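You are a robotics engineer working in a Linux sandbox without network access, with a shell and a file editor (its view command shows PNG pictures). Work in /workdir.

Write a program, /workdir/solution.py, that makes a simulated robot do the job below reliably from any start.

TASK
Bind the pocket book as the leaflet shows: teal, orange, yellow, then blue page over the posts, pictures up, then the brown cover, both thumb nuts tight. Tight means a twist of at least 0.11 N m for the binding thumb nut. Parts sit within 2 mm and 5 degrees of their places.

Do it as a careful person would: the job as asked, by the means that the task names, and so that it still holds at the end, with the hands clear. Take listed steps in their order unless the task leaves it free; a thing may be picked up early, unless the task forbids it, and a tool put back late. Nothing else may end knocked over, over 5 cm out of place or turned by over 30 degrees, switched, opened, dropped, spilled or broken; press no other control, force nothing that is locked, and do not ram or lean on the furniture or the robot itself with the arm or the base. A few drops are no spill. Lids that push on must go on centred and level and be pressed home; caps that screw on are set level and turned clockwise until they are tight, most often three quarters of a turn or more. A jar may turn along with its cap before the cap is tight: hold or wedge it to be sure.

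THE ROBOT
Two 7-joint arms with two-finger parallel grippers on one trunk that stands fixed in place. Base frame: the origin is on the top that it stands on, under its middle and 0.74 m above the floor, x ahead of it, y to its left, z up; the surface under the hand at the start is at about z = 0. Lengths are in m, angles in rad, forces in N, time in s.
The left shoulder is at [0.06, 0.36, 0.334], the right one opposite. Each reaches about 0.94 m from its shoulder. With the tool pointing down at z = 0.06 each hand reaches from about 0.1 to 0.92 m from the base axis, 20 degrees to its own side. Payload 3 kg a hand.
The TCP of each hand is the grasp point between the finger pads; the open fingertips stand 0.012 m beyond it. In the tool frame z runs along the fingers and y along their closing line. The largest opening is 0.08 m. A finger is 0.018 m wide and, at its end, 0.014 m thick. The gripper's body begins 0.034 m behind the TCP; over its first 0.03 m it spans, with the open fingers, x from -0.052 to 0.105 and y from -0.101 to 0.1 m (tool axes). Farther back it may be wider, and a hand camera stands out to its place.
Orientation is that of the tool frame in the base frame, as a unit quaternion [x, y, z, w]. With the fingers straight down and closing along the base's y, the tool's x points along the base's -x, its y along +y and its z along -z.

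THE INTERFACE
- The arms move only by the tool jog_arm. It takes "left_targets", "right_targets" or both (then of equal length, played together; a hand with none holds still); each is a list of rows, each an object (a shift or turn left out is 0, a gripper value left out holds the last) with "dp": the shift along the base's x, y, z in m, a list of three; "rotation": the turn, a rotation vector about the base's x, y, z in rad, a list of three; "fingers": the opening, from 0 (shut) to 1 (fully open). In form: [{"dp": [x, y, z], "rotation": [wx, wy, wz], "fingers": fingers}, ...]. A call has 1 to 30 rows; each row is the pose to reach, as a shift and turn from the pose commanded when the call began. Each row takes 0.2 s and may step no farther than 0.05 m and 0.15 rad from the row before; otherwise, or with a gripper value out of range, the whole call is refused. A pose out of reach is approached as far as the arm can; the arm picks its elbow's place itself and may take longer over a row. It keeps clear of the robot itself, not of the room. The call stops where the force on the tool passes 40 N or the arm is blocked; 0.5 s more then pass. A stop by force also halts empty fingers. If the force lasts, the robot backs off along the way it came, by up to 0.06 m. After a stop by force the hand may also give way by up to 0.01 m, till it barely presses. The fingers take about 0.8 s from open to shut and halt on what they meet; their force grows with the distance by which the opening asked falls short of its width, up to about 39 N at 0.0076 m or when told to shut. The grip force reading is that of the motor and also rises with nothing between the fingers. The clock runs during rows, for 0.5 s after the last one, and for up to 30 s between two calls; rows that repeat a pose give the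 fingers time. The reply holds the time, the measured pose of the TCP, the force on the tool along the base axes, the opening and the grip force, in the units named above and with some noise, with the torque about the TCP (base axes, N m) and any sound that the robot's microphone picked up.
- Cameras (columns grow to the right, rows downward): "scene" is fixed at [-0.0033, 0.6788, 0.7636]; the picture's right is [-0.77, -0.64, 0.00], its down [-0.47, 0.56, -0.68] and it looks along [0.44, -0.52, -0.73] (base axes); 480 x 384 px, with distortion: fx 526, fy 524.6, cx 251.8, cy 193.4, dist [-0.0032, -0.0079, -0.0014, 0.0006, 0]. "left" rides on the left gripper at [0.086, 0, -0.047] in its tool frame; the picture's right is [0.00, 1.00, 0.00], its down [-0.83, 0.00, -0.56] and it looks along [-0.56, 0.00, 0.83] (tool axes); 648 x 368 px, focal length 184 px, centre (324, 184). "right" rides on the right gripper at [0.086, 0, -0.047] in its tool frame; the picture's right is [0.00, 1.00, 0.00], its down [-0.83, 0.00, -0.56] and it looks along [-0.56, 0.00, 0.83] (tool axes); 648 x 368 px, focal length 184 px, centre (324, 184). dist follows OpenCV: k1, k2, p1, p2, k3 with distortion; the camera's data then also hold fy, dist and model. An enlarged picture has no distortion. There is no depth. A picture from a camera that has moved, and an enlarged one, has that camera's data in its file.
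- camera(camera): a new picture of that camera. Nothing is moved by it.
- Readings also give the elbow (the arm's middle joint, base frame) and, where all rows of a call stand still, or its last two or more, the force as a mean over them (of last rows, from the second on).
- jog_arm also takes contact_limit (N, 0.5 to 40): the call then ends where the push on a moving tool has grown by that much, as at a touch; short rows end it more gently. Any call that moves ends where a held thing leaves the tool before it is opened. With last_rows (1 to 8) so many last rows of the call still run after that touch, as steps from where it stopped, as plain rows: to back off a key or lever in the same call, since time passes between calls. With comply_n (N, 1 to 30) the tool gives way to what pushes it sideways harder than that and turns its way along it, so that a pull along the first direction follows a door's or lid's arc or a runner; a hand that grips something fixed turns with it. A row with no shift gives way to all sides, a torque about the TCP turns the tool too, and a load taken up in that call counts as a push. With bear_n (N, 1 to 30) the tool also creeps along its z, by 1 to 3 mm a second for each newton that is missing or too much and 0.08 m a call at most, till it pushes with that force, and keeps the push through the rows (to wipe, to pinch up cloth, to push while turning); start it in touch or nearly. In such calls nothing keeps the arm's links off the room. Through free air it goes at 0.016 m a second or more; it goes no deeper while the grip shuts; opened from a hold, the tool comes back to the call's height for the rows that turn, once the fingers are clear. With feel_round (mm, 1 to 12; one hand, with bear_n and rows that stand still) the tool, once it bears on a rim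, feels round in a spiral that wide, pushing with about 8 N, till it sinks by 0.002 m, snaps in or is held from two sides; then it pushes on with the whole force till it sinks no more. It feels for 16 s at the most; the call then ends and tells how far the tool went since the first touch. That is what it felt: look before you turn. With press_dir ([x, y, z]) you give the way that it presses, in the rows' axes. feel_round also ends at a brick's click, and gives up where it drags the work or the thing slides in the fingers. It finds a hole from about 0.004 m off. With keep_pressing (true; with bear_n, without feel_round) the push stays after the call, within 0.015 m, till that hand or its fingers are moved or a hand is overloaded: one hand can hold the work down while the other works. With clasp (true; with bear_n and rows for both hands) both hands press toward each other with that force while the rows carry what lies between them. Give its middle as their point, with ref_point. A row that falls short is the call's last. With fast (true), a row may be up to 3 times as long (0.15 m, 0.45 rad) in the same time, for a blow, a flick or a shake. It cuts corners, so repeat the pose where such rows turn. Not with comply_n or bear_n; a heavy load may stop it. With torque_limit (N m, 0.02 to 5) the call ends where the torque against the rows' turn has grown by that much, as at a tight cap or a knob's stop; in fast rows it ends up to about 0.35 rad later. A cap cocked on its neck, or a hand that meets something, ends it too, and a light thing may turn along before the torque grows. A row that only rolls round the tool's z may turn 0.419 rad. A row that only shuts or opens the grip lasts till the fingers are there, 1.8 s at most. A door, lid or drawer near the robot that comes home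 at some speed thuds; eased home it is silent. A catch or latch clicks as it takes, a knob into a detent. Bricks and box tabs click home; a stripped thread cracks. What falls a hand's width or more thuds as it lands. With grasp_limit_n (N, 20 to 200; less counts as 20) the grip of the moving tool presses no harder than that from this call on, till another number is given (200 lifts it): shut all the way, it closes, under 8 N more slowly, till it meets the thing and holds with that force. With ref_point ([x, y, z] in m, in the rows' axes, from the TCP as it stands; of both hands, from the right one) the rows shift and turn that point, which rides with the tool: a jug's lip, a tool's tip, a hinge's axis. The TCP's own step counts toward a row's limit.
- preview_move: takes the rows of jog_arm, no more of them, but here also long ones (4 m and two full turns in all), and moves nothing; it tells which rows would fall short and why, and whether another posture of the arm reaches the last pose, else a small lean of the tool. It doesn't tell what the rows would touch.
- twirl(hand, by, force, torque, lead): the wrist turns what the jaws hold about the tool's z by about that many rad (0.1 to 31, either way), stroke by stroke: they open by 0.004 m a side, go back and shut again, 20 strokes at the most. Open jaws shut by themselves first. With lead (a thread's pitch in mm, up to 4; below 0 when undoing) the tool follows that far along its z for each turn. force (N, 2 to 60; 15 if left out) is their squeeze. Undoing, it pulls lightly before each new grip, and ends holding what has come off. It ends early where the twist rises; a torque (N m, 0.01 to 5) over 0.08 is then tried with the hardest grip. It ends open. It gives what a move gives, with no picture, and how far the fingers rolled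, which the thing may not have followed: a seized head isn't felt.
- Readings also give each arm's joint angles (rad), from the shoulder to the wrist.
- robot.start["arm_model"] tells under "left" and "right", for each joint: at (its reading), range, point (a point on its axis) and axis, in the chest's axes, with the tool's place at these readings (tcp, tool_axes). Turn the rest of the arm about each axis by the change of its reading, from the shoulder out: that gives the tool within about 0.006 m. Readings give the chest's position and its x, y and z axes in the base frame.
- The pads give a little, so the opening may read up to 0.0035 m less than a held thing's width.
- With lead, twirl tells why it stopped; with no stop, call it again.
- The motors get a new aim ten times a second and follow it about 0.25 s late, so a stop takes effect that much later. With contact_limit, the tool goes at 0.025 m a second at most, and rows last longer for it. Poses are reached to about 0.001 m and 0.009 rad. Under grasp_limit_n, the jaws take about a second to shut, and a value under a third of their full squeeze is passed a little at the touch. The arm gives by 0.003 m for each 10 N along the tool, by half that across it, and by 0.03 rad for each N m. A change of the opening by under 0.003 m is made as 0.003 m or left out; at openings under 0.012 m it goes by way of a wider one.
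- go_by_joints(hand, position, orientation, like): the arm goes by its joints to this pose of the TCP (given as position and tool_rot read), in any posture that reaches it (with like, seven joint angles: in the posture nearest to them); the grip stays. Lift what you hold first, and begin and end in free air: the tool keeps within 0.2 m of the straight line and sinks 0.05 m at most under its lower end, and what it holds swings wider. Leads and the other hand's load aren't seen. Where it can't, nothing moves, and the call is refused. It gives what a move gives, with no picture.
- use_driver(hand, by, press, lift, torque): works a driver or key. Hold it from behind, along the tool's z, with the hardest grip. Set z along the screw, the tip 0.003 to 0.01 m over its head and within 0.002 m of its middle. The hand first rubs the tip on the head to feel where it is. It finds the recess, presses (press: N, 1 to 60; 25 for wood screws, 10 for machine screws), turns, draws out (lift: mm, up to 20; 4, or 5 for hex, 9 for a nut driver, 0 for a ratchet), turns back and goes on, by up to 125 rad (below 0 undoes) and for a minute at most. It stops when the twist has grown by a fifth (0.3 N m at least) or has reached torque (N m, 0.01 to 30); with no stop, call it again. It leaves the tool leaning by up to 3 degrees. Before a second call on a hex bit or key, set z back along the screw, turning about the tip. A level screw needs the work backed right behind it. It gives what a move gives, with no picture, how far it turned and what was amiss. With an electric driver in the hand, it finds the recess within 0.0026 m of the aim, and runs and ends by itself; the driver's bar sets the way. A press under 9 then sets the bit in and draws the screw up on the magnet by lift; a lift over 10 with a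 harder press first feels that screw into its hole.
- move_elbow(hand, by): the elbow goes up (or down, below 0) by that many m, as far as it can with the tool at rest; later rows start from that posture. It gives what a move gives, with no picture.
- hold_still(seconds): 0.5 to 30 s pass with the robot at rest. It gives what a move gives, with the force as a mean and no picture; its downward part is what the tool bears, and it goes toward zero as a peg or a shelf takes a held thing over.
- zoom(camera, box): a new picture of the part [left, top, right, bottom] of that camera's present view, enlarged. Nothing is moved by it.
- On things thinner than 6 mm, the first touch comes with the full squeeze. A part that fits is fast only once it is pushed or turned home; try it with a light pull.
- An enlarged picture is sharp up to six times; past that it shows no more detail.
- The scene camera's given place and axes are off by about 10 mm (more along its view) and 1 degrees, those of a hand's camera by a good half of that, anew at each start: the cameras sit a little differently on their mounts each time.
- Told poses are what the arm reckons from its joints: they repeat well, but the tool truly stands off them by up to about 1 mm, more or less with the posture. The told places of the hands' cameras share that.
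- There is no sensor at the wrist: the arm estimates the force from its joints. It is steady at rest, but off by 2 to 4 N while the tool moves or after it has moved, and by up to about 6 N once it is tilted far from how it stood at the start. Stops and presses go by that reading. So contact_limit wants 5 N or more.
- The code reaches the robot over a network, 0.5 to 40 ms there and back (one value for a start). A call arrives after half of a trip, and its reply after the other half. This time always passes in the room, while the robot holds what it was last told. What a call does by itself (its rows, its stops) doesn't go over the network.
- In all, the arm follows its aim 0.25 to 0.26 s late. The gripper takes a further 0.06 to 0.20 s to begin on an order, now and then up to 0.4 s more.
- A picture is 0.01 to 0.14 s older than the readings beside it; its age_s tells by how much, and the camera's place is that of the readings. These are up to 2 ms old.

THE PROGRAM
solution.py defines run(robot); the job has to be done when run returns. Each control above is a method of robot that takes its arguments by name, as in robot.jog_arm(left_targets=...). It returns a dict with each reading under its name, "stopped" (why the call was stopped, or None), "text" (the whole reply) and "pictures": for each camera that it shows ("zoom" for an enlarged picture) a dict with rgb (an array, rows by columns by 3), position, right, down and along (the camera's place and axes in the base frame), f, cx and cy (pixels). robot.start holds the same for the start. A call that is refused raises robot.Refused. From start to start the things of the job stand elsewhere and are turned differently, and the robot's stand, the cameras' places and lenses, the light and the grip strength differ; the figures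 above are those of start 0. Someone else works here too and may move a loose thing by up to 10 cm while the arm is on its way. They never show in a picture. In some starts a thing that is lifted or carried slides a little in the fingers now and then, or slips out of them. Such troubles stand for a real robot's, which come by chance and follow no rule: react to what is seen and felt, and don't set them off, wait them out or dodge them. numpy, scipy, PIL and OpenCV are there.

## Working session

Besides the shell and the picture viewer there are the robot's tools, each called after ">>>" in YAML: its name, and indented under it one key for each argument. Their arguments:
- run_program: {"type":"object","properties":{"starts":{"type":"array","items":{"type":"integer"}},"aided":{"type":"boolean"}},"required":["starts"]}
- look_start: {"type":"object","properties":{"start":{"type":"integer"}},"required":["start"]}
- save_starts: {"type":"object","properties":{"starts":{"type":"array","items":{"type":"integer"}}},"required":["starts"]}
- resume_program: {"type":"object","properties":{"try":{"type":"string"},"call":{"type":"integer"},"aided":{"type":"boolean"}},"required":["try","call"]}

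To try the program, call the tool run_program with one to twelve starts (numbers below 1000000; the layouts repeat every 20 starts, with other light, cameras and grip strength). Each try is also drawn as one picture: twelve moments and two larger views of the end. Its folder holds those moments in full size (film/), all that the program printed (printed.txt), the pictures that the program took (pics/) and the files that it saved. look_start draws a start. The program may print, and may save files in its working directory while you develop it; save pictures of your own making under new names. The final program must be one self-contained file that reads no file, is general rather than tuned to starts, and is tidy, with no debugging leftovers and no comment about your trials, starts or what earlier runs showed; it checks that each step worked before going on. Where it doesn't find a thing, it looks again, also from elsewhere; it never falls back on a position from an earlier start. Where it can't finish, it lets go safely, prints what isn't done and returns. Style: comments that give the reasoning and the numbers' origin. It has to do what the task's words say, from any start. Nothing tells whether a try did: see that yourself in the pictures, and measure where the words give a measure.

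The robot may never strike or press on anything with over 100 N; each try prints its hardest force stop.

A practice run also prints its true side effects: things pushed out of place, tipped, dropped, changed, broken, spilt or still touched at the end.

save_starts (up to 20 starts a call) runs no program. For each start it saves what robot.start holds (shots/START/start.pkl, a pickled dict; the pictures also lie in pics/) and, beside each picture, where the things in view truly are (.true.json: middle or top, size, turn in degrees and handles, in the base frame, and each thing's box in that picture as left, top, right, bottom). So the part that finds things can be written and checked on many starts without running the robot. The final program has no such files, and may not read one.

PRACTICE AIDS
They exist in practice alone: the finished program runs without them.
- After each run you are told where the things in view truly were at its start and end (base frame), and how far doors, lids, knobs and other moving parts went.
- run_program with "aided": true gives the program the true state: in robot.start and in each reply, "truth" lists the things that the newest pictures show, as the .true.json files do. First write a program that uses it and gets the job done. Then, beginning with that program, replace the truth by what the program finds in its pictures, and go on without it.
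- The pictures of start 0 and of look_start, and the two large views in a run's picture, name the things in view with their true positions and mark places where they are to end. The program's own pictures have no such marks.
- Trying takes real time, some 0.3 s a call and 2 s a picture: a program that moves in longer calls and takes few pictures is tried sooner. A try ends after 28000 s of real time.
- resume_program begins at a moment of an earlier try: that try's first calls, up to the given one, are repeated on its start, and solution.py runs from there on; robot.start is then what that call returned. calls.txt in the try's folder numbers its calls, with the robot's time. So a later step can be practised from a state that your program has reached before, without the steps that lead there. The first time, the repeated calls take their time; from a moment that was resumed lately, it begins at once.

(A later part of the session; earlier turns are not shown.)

```bash
cd /workdir && wc -l src/*.py dev/hooks.py
```

```text
  280 src/a_parts.py
  131 src/b_sight.py
  149 src/c_search.py
  224 src/d_hand.py
  347 src/e_bench.py
  584 src/f_job.py
   75 dev/hooks.py
 1790 total
```

```bash
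cd /workdir && cat src/f_job.py
```

```text
# ---------------------------------------------------------------- the job

Grip = namedtuple("Grip", "pose width opening")   # the pose is the tool's, in the thing's frame
HOVER = 40 * MM          # the last look before a grasp is taken from this far above it
FINGERTIP = (9, 12)      # mm from the TCP to a fingertip's corner, across and along the tool
# Near the table the hand can lean from camera low to camera high by this much.
TILTS = (-0.4, 0.8)

PITCH = 0.8 * MM / (2 * np.pi)   # the thread's travel per rad: an M5 post
# The wrist's headings, from the bearing of the post, between which a long stroke
# runs clockwise; both are 0.5 rad short of the joint's stops.
STROKE = (2.85, -1.45)
# Beside the other hand there is room for a sixth of a turn: two of the twelve facets of a nut's rim.
SHORT_STROKE = np.pi / 3
NUT_OPENING = 34 * MM
# Two pads on the facets of a 22 mm rim bear about 0.009 N m for each newton of
# squeeze before they slip: some 0.17 N m with the light grip, 0.3 with the firm one.
LIGHT, FIRM = 20, 36

# The right hand moves the book by its middle, between the nuts, with one pad on two tabs.
BOOK_GRIPS = [Grip(tool((0, -4 * MM, 15 * MM), yaw), 60 * MM, 78 * MM) for yaw in (0, np.pi)]
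# While one nut is tightened the left hand holds the book's other end, leaning
# well away: on the blue tab at one end, above the teal tab at the other.
BOOK_HOLDS = [Grip(tool((55 * MM, -4 * MM, 16.5 * MM), 0, 0.9), 60 * MM, 80 * MM),
              Grip(tool((-57 * MM, 0, 23 * MM), np.pi, 0.9), 52 * MM, 80 * MM)]


class Binder(Bench):
    """The left hand threads the sheets and holds the book; the right hand fits the nuts."""

    def __init__(self, robot):
        super().__init__(robot)
        self.failed = []     # tool poses at which a grasp has gone wrong
        self.tight = set()   # the posts whose nuts are tight

    # ------------------------------------------------------------ taking and putting down

    def can_take(self, hand, thing, grip):
        goal = thing.pose @ grip.pose
        if any(np.linalg.norm((goal - other)[:3, 3]) < 6 * MM and np.linalg.norm(turn_of(inverse(other) @ goal)) < 0.4
               for other in self.failed):
            return False
        return (self.is_clear(hand, goal, grip.opening) and self.is_clear(hand, goal, grip.width, [thing])
                and hand.reaches(goal) and hand.reaches(raised(goal, HOVER))
                and all(self.is_clear(hand, raised(goal, up * MM), grip.opening) for up in (6, 15, 28)))

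    def pick(self, hand, thing, grips, slack, squeeze):
        """Take a thing with the first grip there is room for. It is looked at from
        above and again between the open fingers, since it may be moved at any time."""
        for _ in range(8):
            grip = next((grip for grip in grips(thing) if self.can_take(hand, thing, grip)), None)
            if grip is None and self.failed:
                self.failed = []
                continue
            if grip is None:
                raise Cramped(f"there is no room for the fingers at the {thing.name}")
            goal = thing.pose @ grip.pose
            if not (self.visit(hand, [raised(goal, HOVER)], opening=grip.opening) and hand.can_pass(goal)):
                self.failed.append(goal)
                continue
            if not self.track(thing, [hand.look(thing, margin=15 * MM)], slack, 5 * MM):
                raise Setback(f"the {thing.name} isn't where it was")
            planned, goal = goal, thing.pose @ grip.pose
            if np.linalg.norm((goal - planned)[:2, 3]) < 4 * MM and self.can_take(hand, thing, grip):
                break
        else:
            raise Setback(f"the {thing.name} can't be pinned down")
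        dev_note("grip", p6(grip.pose), round(grip.opening, 4), "at", p6(goal))  #DEV
        self.failed.append(goal)   # till it has worked
        # A grip that only just gets over a sheet's edge is taken on down to what it lies on.
        depth = carry(grip.pose, make_fingers(grip.width).hull)[:, 2].min()
        deeper = 3 * MM if thing.name != "nut" and depth > 0 else 0
        hand.feel(raised(goal, 15 * MM), step=0.02)
        if hand.stopped or not hand.feel(raised(goal, -deeper), step=(2 if deeper else 5) * MM):
            if hand.pose[2, 3] > goal[2, 3] + (1 if deeper else 2.5) * MM:
                raise Setback(f"a finger met something beside the {thing.name}")
            hand.move(raised(hand.aim, 0.4 * MM), pressing=True)
        before = thing.place.copy()
        if not self.track(thing, [hand.look(thing)], slack, 2 * MM) or np.linalg.norm(thing.place - before) > 3 * MM:
            raise Setback(f"the {thing.name} has moved")
        hand.grasp(grip.width, squeeze)
        self.failed = []
        held = inverse(hand.pose) @ thing.pose
        held[1, 3] = inverse(grip.pose)[1, 3]   # shutting has centred it
        hand.load, hand.grip, hand.source = thing, held, thing.pose
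        return grip

    def measure_load(self, hand, slack):
        """See how the thing lies in the fingers, since it may slide there."""
        thing = hand.load
        view = hand.look(thing, margin=12 * MM)
        if not self.track(thing, [view], slack, 3 * MM):
            guesses = [hand.pose @ pose((x * MM, 0, z * MM), (0, pitch, 0)) @ hand.grip
                       for x in (0, -7, 7) for z in (0, 6) for pitch in (0, -0.25, 0.25)]
            if best_fit(thing, guesses, slack * 3, [view], 4 * MM, [], enough=0.75) < SEEN:
                thing.pose = hand.pose @ hand.grip
                raise Setback(f"the {thing.name} can't be made out in the fingers")
        hand.grip = inverse(hand.pose) @ thing.pose

    def release(self, hand):
        """Open the fingers a little and rise clear."""
        hand.load = None
        hand.set_fingers(min(hand.opening + 12 * MM, hand.FULL_OPENING))
        hand.go(raised(hand.aim, HOVER))

    def put_down(self, hand, goal):
        self.travel(hand, raised(goal, 12 * MM), step=0.03)
        hand.feel(goal, step=3 * MM)
        self.release(hand)

    def withdraw(self, hand):
        """After a setback: put down what is still held, and get the hand clear."""
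        holding = hand.load and hand.opening > 10 * MM
        try:
            if holding and hand.load.name == "nut":
                self.stand_nut(hand.load)
            elif holding:
                self.put_down(hand, raised(hand.source @ inverse(hand.grip), MM))
        except Setback:
            if hand.load and hand.opening > 10 * MM:
                hand.feel(raised(hand.aim, 20 * MM - hand.aim[2, 3]))
        hand.load = None
        if hand.shut:
            hand.set_fingers(min(hand.opening + 8 * MM, hand.FULL_OPENING))
        if hand.aim[2, 3] < 0.09:
            hand.move(raised(hand.aim, HOVER), step=0.02)

    def persist(self, hand, step, tries):
        """Do a step, and after a setback again, telling it that it has to look anew."""
        for attempt in range(tries):
            try:
                return step(attempt > 0)
            except (Setback, hand.robot.Refused) as setback:
                print(f"Setback: {setback}")
                dev_note("SETBACK", setback)  #DEV
                self.withdraw(hand)
        raise Setback(f"{tries} tries failed")

    # ------------------------------------------------------------ pages and cover

    def seat(self, height=0.0):
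        """The next layer's pose on the book, or so much above it."""
        return raised(self.posts, stack_height(self.bound) * MM + height)

    def release_height(self, held):
        """How far above its seat a sheet is let go: the fingertips, which reach
        below it, stay just over the layer beneath."""
        return max(1.5 * MM, 1.2 * MM - carry(inverse(held), make_fingers(0).hull)[:, 2].min())

    def sheet_grips(self, sheet):
        """Grips on a sheet's long edges that also serve at the book, the best first."""
        options = []
        for (depth, cost), tilt, along, yaw in product([(3, 0), (1, 2), (-1.3, 4)], (0, 0.2, 0.45, 0.6, 0.75),
                                                       range(-49, 50, 7), (0, np.pi)):
            # The pad is 18 mm wide: it goes wholly on the tab or wholly off it.
            from_tab = abs(along - TABS.get(sheet.name, 1000))
            if 3 < from_tab < 22:
                continue
            tab = 8 * (from_tab <= 3)
            height = FINGERTIP[0] * np.sin(tilt) + FINGERTIP[1] * np.cos(tilt) - depth
            relative = tool(np.array([along, -tab / 2, height]) * MM, yaw, tilt)
            # A leaned hand looks straight down at the sheet, but holds a shallow grip by a corner only.
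            cost += abs(along) / 20 + 3 * abs(tilt - (CAMERA_DOWN if depth == 3 else 0)) + tab / 40 + yaw / 10
            options += [(cost + (9 - room) / 5, Grip(relative, (SHEET[1] + tab) * MM, (SHEET[1] + tab + 2 * room) * MM))
                        for room in (7, 4, 2.5)]
        for _, grip in sorted(options, key=lambda option: option[0]):
            if self.is_clear(self.left, sheet.pose @ grip.pose, grip.opening):
                goal = self.seat(self.release_height(inverse(grip.pose))) @ grip.pose
                if (self.left.reaches(goal) and self.left.reaches(raised(goal, HOVER))
                        and self.is_clear(self.left, goal, grip.width + 4 * MM, [sheet], 0.5 * MM)):
                    yield grip

    def holes(self, sheet):
        """How far a sheet's holes are from their seats: the larger miss sideways, and both heights."""
        holes = np.pad(POSTS, ((0, 0), (0, 1))) * MM
        miss = carry(inverse(self.seat()) @ sheet.pose, holes) - holes
        return np.linalg.norm(miss[:, :2], axis=1).max(), miss[:, 2]

    def thread(self, sheet):
        """Carry the held sheet to the book and let it go low down on the posts."""
        hand = self.left
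        # Pinched by its long edges, a sheet can slide and pitch, but not turn otherwise.
        slack = np.array([3 * MM, MM, 2 * MM, 0.02, 0.1, 0.02])
        tips = (POST_TOP - stack_height(self.bound)) * MM
        side = np.sign((inverse(self.posts) @ sheet.pose)[1, 3])
        # From above the book the sheet hides it, so the book is checked on from beside it.
        self.travel(hand, self.seat(tips + 11 * MM) @ pose((0, side * 0.068, 0)) @ inverse(hand.grip), step=0.03)
        before = self.book.pose
        if not self.track_book([hand.look(self.book)]) or np.linalg.norm(self.book.place - before[:3, 3]) > 2.5 * MM:
            raise Setback("the book has moved")
        self.shift_book(before)
        self.travel(hand, self.seat(tips + 11 * MM) @ inverse(hand.grip), step=0.03)
        for _ in range(3):
            self.measure_load(hand, slack)
            low = self.seat(self.release_height(hand.grip)) @ inverse(hand.grip)
            if not (hand.reaches(low) and self.is_clear(hand, low, hand.opening + 4 * MM, [sheet], 0.5 * MM)):
                raise Setback(f"the {sheet.name} sheet has slid too far in the fingers")
            hand.go(self.seat(tips + 3 * MM) @ inverse(hand.grip))
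            hand.feel(low, step=3 * MM)
            self.measure_load(hand, slack)
            miss, heights = self.holes(sheet)
            dev_note("threading", round(miss * 1000, 2), heights * 1000, "tips", tips, hand.stopped)  #DEV
            if miss < 2.5 * MM and heights.max() < min(tips - 2.5 * MM, self.release_height(hand.grip) + 3 * MM):
                return self.release(hand)
            hand.go(raised(hand.aim, tips + 11 * MM - heights.min()), step=0.01)
        raise Setback(f"the {sheet.name} sheet doesn't go over the posts")

    def is_seated(self, sheet):
        miss, heights = self.holes(sheet)
        dev_note("seated?", round(miss * 1000, 2), heights * 1000, round(lean_of(sheet.pose), 3))  #DEV
        return miss < 2 * MM and np.abs(heights).max() < 1.5 * MM and lean_of(sheet.pose) < 0.04

    def bind(self, name, anew):
        """Put the next page or the cover on the posts."""
        hand, sheet = self.left, self.sheets[name]
        if anew or sheet.pose is None:
            self.find_sheet(sheet)
            if not self.is_seated(sheet):
                self.find_book(hand)
        if not self.is_seated(sheet):
            if lean_of(sheet.pose) > np.pi / 2:
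                raise Setback(f"the {name} sheet lies face down")
            self.pick(hand, sheet, self.sheet_grips, FLAT, 25)
            self.thread(sheet)
            sheet.pose = self.seat()
        views = [hand.look(sheet, self.book)]
        if not (self.track(sheet, views, FLAT * (1, 1, 2, 4, 4, 1), 2.5 * MM) and self.is_seated(sheet)):
            raise Setback(f"the {name} sheet doesn't lie on the book")
        del self.sheets[name]
        self.bound += 1
        self.book = make_book(self.bound).at(self.posts)
        self.track_book(views, MM)
        self.track_posts(views)

    # ------------------------------------------------------------ getting a nut onto its post

    def post_foot(self, post):
        """The point of a post that is level with the cover's top."""
        return carry(self.posts, np.array([*POSTS[post], stack_height(self.bound)]) * MM)

    def nut_grips(self, nut):
        """Grips across a nut's rim, the best first. Only one along its axis can
        screw it on; with any other it is first stood upright somewhere."""
        axis = nut.pose[:3, 2] if lean_of(nut.pose) > UPRIGHT else UP
        nut.pose = level(nut.place, np.arctan2(axis[1], axis[0])) @ pose(turn=(0, np.arccos(axis[2]), 0))
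        options = []
        for spin, pitch, depth in product(np.radians(np.arange(0, 360, 15)), np.arange(-15, 16) / 5, (3, 1)):
            # The fingertips pass the middle of the rim, 9 mm up the nut, by depth.
            relative = tool((0, 0, 9 * MM), spin, pitch) @ pose((0, 0, (depth - FINGERTIP[1]) * MM))
            goal = nut.pose @ relative
            lean, roll = np.pi - lean_of(goal), abs(goal[2, 1])
            if lean < 0.9 and roll < 0.35:
                cost = (10 * abs(pitch - np.clip(pitch, *TILTS)) + 4 * (pitch != 0) + lean + 2 * roll + (3 - depth) / 2
                        + abs(self.right.heading(goal) - self.right.heading(self.right.aim)) / 5)
                options += [(cost + (9 - room) / 5, Grip(relative, NUT_WIDTH * MM, (NUT_WIDTH + 2 * room) * MM))
                            for room in (8, 4)]
        return [grip for _, grip in sorted(options, key=lambda option: option[0])]

    def stand_nut(self, nut):
        """Set the held nut down as nearly upright as the hand can, on the nearest
        open, level place where upright fingers can take it again."""
        hand = self.right
        tilt = np.clip(np.arctan2(hand.grip[0, 2], -hand.grip[2, 2]), *TILTS)
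        room = Thing("room", [cylinder((0, 0), 70, (1, 40))])
        spots = [nut.place + (x, y, 0) for x in np.arange(-10, 11) * 0.02 for y in np.arange(-10, 11) * 0.02]
        for spot in sorted(spots, key=lambda spot: np.linalg.norm(spot - nut.place)):
            room.pose = level((*spot[:2], self.ground(spot, nut)))
< truncated lines 270-304 >
...views = [hand.look(self.book)]
            if not self.track_book(views, 3 * MM):
                raise Setback("the book has moved")
            self.track_posts(views)
            hand.go(over_post(tip + 2 * MM))
            # The nut slides about 3 mm down the post before the thread stops it.
            hand.feel(over_post(tip - 6 * MM), step=1.5 * MM, pressing=True)
            depth = tip - (nut.place - self.post_foot(post))[2]
            dev_note("offered", round(depth * 1000, 2), hand.stopped)  #DEV
            if hand.opening < 10 * MM:
                raise Setback("the nut has slipped out of the fingers")
            if 1.6 * MM < depth < 5 * MM:
                hand.load, hand.aim = None, hand.aim if hand.stopped else over_post(tip - depth)
                self.nuts.remove(nut)
                self.on_post[post] = nut
                return True
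            hand.go(raised(hand.aim, 14 * MM + depth), step=0.01)
        return False

    def meet_nut(self, post, heading, views=()):
        """Bring the open fingers round a nut on its post and measure it, with the
        help of earlier views. Gives how far it stands off the cover."""
        hand, nut = self.right, self.on_post[post]

        def around():
            # The fingertips go 8 mm down the rim, which leaves them room over the cover's gears.
            return tool(nut.place + (NUT_HEIGHT + 4.3) * MM * UP, heading)

        if hand.shut:
            hand.set_fingers(NUT_OPENING)
        if np.linalg.norm((around() - hand.aim)[:3, 3]) > 8 * MM:
            self.travel(hand, raised(around(), 12 * MM), opening=NUT_OPENING)
            if not hand.feel(around()):
                raise Setback("a finger met something beside the nut")
        else:
            hand.go(around())
        views = [hand.look(self.book, nut), *views]
        if not (self.track_book(views[:1], 3 * MM)
                and self.track(nut, views, np.array([0.5 * MM, 0.5 * MM, 2 * MM, 0.03, 0.03, 0.01]), 2 * MM)):
            raise Setback("the nut isn't to be seen on its post")
        if np.linalg.norm((around() - hand.pose)[:3, 3]) > MM:
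            hand.go(around())
        return nut.place[2] - self.book.place[2] - stack_height(self.bound) * MM

    def run_down(self, post):
        """Spin a nut down in long strokes. The book lies loose and would spin along
        with a seated nut, so this ends 1.2 mm short: the gap is measured to 0.5 mm."""
        hand, nut = self.right, self.on_post[post]
        first, last = hand.bearing(nut.place) + np.array(STROKE)
        views = []
        for _ in range(12):
            gap = self.meet_nut(post, first, views)
            dev_note("gap", round(gap * 1000, 2), dev_rel(nut))  #DEV
            if gap < 1.5 * MM:
                return hand.go(raised(hand.aim, HOVER))
            hand.grasp(NUT_WIDTH * MM, FIRM)
            turn, start = min(first - last, (gap - 1.2 * MM) / PITCH), tool(hand.aim[:3, 3], first)
            end = raised(start @ level((0, 0, 0), turn), -turn * PITCH)
            # Aiming 2.5 mm deeper pushes with 5 N, which starts the thread and keeps the book still.
            # Under that the hand also gives way by a sixth as much, away from its shoulder.
            push = pose(-2.5 * MM * (UP + level((0, 0, 0), hand.bearing(nut.place))[:3, 0] / 6))
            if not hand.move(push @ start, push @ end, pressing=True):
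                raise Setback(f"the stroke was stopped: {hand.stopped}")
            hand.move(end, opening=NUT_OPENING, pressing=True)
            hand.set_fingers(NUT_OPENING)
            nut.pose = raised(nut.pose, -turn * PITCH)
            views = [hand.look(self.book, nut, margin=15 * MM)]
            if not self.track_book(views, 3 * MM):
                raise Setback("the book has turned along with the nut")
        raise Setback("the nut doesn't run down")

    def check_post(self, post):
        """See whether there is a nut on a post; one may have been left or have dropped there."""
        self.on_post.pop(post, None)
        nut = make_nut().at(level(self.post_foot(post) + 2.5 * MM * UP))
        views = self.look_round(self.right, nut, 0.14, 2, 10 * MM)
        if (self.track(nut, views, np.array([MM, MM, 3 * MM, 0.1, 0.1, 0.01]), 3 * MM)
                and np.linalg.norm((nut.place - self.post_foot(post))[:2]) < 2 * MM):
            self.on_post[post] = nut

    def fit_nut(self, post, anew):
        """Fetch a nut, put it on a post and run it most of the way down."""
        hand, nut = self.right, None
        if anew:
            self.find_book(hand)
            self.check_post(post)
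        # A long stroke walks the book by a millimetre or two; it has to stay on its mat.
        self.slide_book(self.home, 25 * MM)
        for _ in range(6):
            if post in self.on_post:
                return self.run_down(post)
            nut = self.find_nut(nut)
            grip = self.pick(hand, nut, self.nut_grips, np.array([3 * MM, 3 * MM, 0.3 * MM, 0.03, 0.03, 0.01]), FIRM)
            if not (grip.pose[2, 2] < -0.999 and self.offer_nut(nut, post)):
                hand.go(raised(hand.aim, 20 * MM))
                self.stand_nut(nut)
        raise Setback("the nut doesn't get onto its post")

    # ------------------------------------------------------------ tightening

    def slide_book(self, goal, tolerance):
        """Move the book on its mat till no part of it is farther than a tolerance from a pose."""
        hand = self.right
        for _ in range(4):
            miss = np.linalg.norm((self.book.points - self.book.at(goal).points)[:, :2], axis=1).max()
            dev_note("book miss", round(miss * 1000, 1))  #DEV
            if miss < tolerance:
                return
            grips = [grip for grip in BOOK_GRIPS if all(hand.reaches(end @ grip.pose) for end in (self.book.pose, goal))]
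            if not grips:
                raise Setback("the right hand can't reach the book's middle")
            grip = min(grips, key=lambda grip: abs(hand.heading(self.book.pose @ grip.pose) - hand.heading(hand.aim)))
            self.travel(hand, raised(self.book.pose @ grip.pose, HOVER), opening=grip.opening)
            if not self.track_book([hand.look(self.book, margin=15 * MM)], 4 * MM):
                raise Setback("the book isn't where it was")
            if not hand.feel(self.book.pose @ grip.pose):
                raise Setback("a finger met something beside the book")
            hand.grasp(grip.width, LIGHT)
            # It is eased off the mat a little, or lifted over the mat's edge if it has got off it.
            height = goal[2, 3] + (0.5 * MM if abs(goal[2, 3] - self.book.place[2]) < 3 * MM else 6 * MM)
            hand.go(*[raised(end, height - end[2, 3]) @ grip.pose for end in (self.book.pose, goal)], step=0.01)
            hand.move(goal @ grip.pose, pressing=True)
            self.shift_book(goal)
            self.release(hand)
            if not self.track_book([hand.look(self.book, margin=15 * MM)], 4 * MM):
                raise Setback("the book hasn't come along")
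        raise Setback("the book doesn't stay where it is put")

    def hold_way(self, post, book):
        """The left hand's poses on its way in to hold the book at a pose: from the
        side, since the right hand is in front of it and the leaflet behind."""
        axes = book @ level((0, 0, 0), np.pi * post)
        return [axes @ pose(shift) @ inverse(axes) @ book @ BOOK_HOLDS[post].pose
                for shift in [(0.02, 0.2, 0.15), (0.02, 0.1, 0.1), (0.02, 0, 0.06), (0, 0, 0)]]

    def work_pose(self, post):
        """How the book is to lie for tightening a nut: with that nut toward the robot,
        and turned so that the left wrist, which leans the other way, misses the leaflet."""
        def room(book):
            palm = self.left.palm.at(book @ BOOK_HOLDS[post].pose)
            return min(palm.distance(self.leaflet), 10 * MM) if self.leaflet else 0

        poses = [level(self.home[:3, 3] - (back * MM, 0, 0), yaw + np.pi * post)
                 for back, yaw in product((10, 20), (0.4, 0.5, 0.3, 0.6, 0.7, 0.2))]
        for book in sorted(poses, key=room, reverse=True):
            if (all(self.left.reaches(goal) for goal in self.hold_way(post, book))
                    and any(self.right.reaches(book @ grip.pose) for grip in BOOK_GRIPS)):
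                dev_note("work pose", p6(book), "room", round(room(book) * 1000))  #DEV
                return book
        raise Setback("there is no way to hold the book with both hands")

    def short_stroke(self, squeeze, steps=1):
        """Take the nut between the fingers, turn it clockwise and go back with them
        open. Gives the openings that were read while they were shut."""
        hand, start = self.right, self.right.aim
        hand.grasp(NUT_WIDTH * MM, squeeze)
        widths = [hand.opening]
        for step in range(1, steps + 1):
            if not hand.move(start @ level((0, 0, 0), SHORT_STROKE * step / steps), pressing=True):
                raise Setback(f"the stroke was stopped: {hand.stopped}")
            widths.append(hand.opening)
        hand.set_fingers(NUT_OPENING)
        dev_stroke(self, squeeze, widths)  #DEV
        if not hand.move(raised(start, -SHORT_STROKE * PITCH), pressing=True):
            raise Setback(f"the hand was stopped on its way back: {hand.stopped}")
        return widths

    def turn_tight(self, gap, firm_strokes):
        """The arm's torque reading is too coarse for 0.11 N m, so the light grip serves
        as a torque limiter. When its pads slip they ride over the corners between the
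        rim's facets, which opens them by 0.5 mm. Firm strokes then add a margin."""
        narrowest, rise = np.inf, 0
        # The pads slip some 0.3 mm of thread after the nut has seated.
        for stroke in range(int((gap + 1.3 * MM) / (SHORT_STROKE * PITCH))):
            seated = gap < stroke * SHORT_STROKE * PITCH
            # Readings 7 and 8 to a stroke fall on ever other parts of the facets.
            for width in self.short_stroke(LIGHT, 7 + stroke % 2 if seated else 1):
                narrowest = min(narrowest, width)
                rise = max(rise, (width - narrowest) * seated)
            if rise > 0.35 * MM:
                break
        # The opening reads in steps of 0.23 mm, so a slip may also show as one step only.
        if rise < 0.15 * MM:
            raise Setback("the nut doesn't get tight")
        for _ in range(firm_strokes):
            self.short_stroke(FIRM, 4)

    def tighten(self, post, anew):
        """Hold the book with the left hand and turn a nut tight with the right."""
        right, left, nut = self.right, self.left, self.on_post[post]
        self.rest(left)
        if anew:
            self.find_book(right)
        self.slide_book(self.work_pose(post), 5 * MM)
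        # The strokes run to both sides of where the hands' bodies lie parallel.
        middle = np.arctan2(*((self.book.pose @ BOOK_HOLDS[post].pose)[:3, 3] - self.post_foot(post))[1::-1])
        self.meet_nut(post, middle)
        way = self.hold_way(post, self.book.pose)
        self.travel(left, way[0], opening=BOOK_HOLDS[post].opening)
        if not left.can_pass(*way[1:]):
            raise Setback("the left hand can't get to the book")
        try:
            left.go(*way[1:3])
            if not left.feel(way[3]):
                raise Setback("the left hand met something on its way to the book")
            left.grasp(BOOK_HOLDS[post].width, FIRM)
            dev_note("holding", round(left.opening * 1000, 1), left.force, left.elbow)  #DEV
            right.go(tool(right.aim[:3, 3], middle - SHORT_STROKE / 2))
            gap = self.meet_nut(post, middle + SHORT_STROKE / 2, [right.look(self.book, nut)])
            dev_note("gap", round(gap * 1000, 2), dev_rel(nut))  #DEV
            # A nut that is only being checked again needs no more than one firm stroke.
            self.turn_tight(*((-MM / 10, 1) if post in self.tight else (gap, 2)))
            nut.place[2] = self.post_foot(post)[2]
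            gap = self.meet_nut(post, middle)
            dev_note("gap at end", round(gap * 1000, 2), dev_rel(nut))  #DEV
            if gap > MM:
                raise Setback("the nut has stuck before it is down on the cover")
            self.tight.add(post)
        finally:
            if right.shut:
                right.set_fingers(NUT_OPENING)
            left.set_fingers(BOOK_HOLDS[post].opening)
            left.go(*[goal for goal in way[2::-1] if goal[2, 3] > left.aim[2, 3] - 5 * MM] or way[:1])
            self.rest(left)
        right.go(raised(right.aim, HOVER))

    def put_book_back(self, anew):
        self.rest(self.left)
        if anew:
            self.find_book(self.right)
        self.slide_book(self.home, 1.5 * MM)

    # ------------------------------------------------------------ all of it

    def ready_right(self):
        """Calibrate the right camera, also from both ends of the long strokes."""
        hand, point = self.right, self.book.place + (0, 0, 0.095)
        self.overview(hand)
        self.calibrate(hand, also=[tool(point, hand.bearing(point) + yaw) for yaw in STROKE])

    def work(self):
        # The hands start close over the leaflet's top.
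        for hand in (self.left, self.right):
            hand.go(raised(hand.aim, 0.06))
        self.rest(self.right)
        self.persist(self.left, lambda anew: self.survey(), 3)
        dev_stage(self, "pages")  #DEV
        for name in ORDER[self.bound:]:
            self.persist(self.left, lambda anew: self.bind(name, anew), 7)
        self.rest(self.left)
        dev_stage(self, "nuts")  #DEV
        self.persist(self.right, lambda anew: self.ready_right(), 3)
        for post in range(len(POSTS)):
            self.persist(self.right, lambda anew: self.fit_nut(post, anew), 7)
        dev_stage(self, "tighten")  #DEV
        # The second nut squeezes the pages further and so eases the first, which is therefore done again.
        try:
            for post in (0, 1, 0):
                self.persist(self.right, lambda anew: self.tighten(post, anew), 4)
        finally:
            self.persist(self.right, self.put_book_back, 3)

    def leave(self):
        """Let go of all and take the hands away."""
        for hand in (self.right, self.left):
            try:
                self.withdraw(hand)
                self.rest(hand)
            except (Setback, hand.robot.Refused) as setback:
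                print(f"The {hand.side} hand couldn't be taken to its rest: {setback}")


def run(robot):
    binder = Binder(robot)
    try:
        binder.work()
        print("The book is bound, and both nuts are tight.")
    except (Setback, robot.Refused) as setback:
        print(f"Stopped: {setback}. Not on the posts: {', '.join(ORDER[binder.bound:]) or 'nothing'}. "
              f"Nuts not tight: {len(POSTS) - len(binder.tight)}.")
    binder.leave()
```

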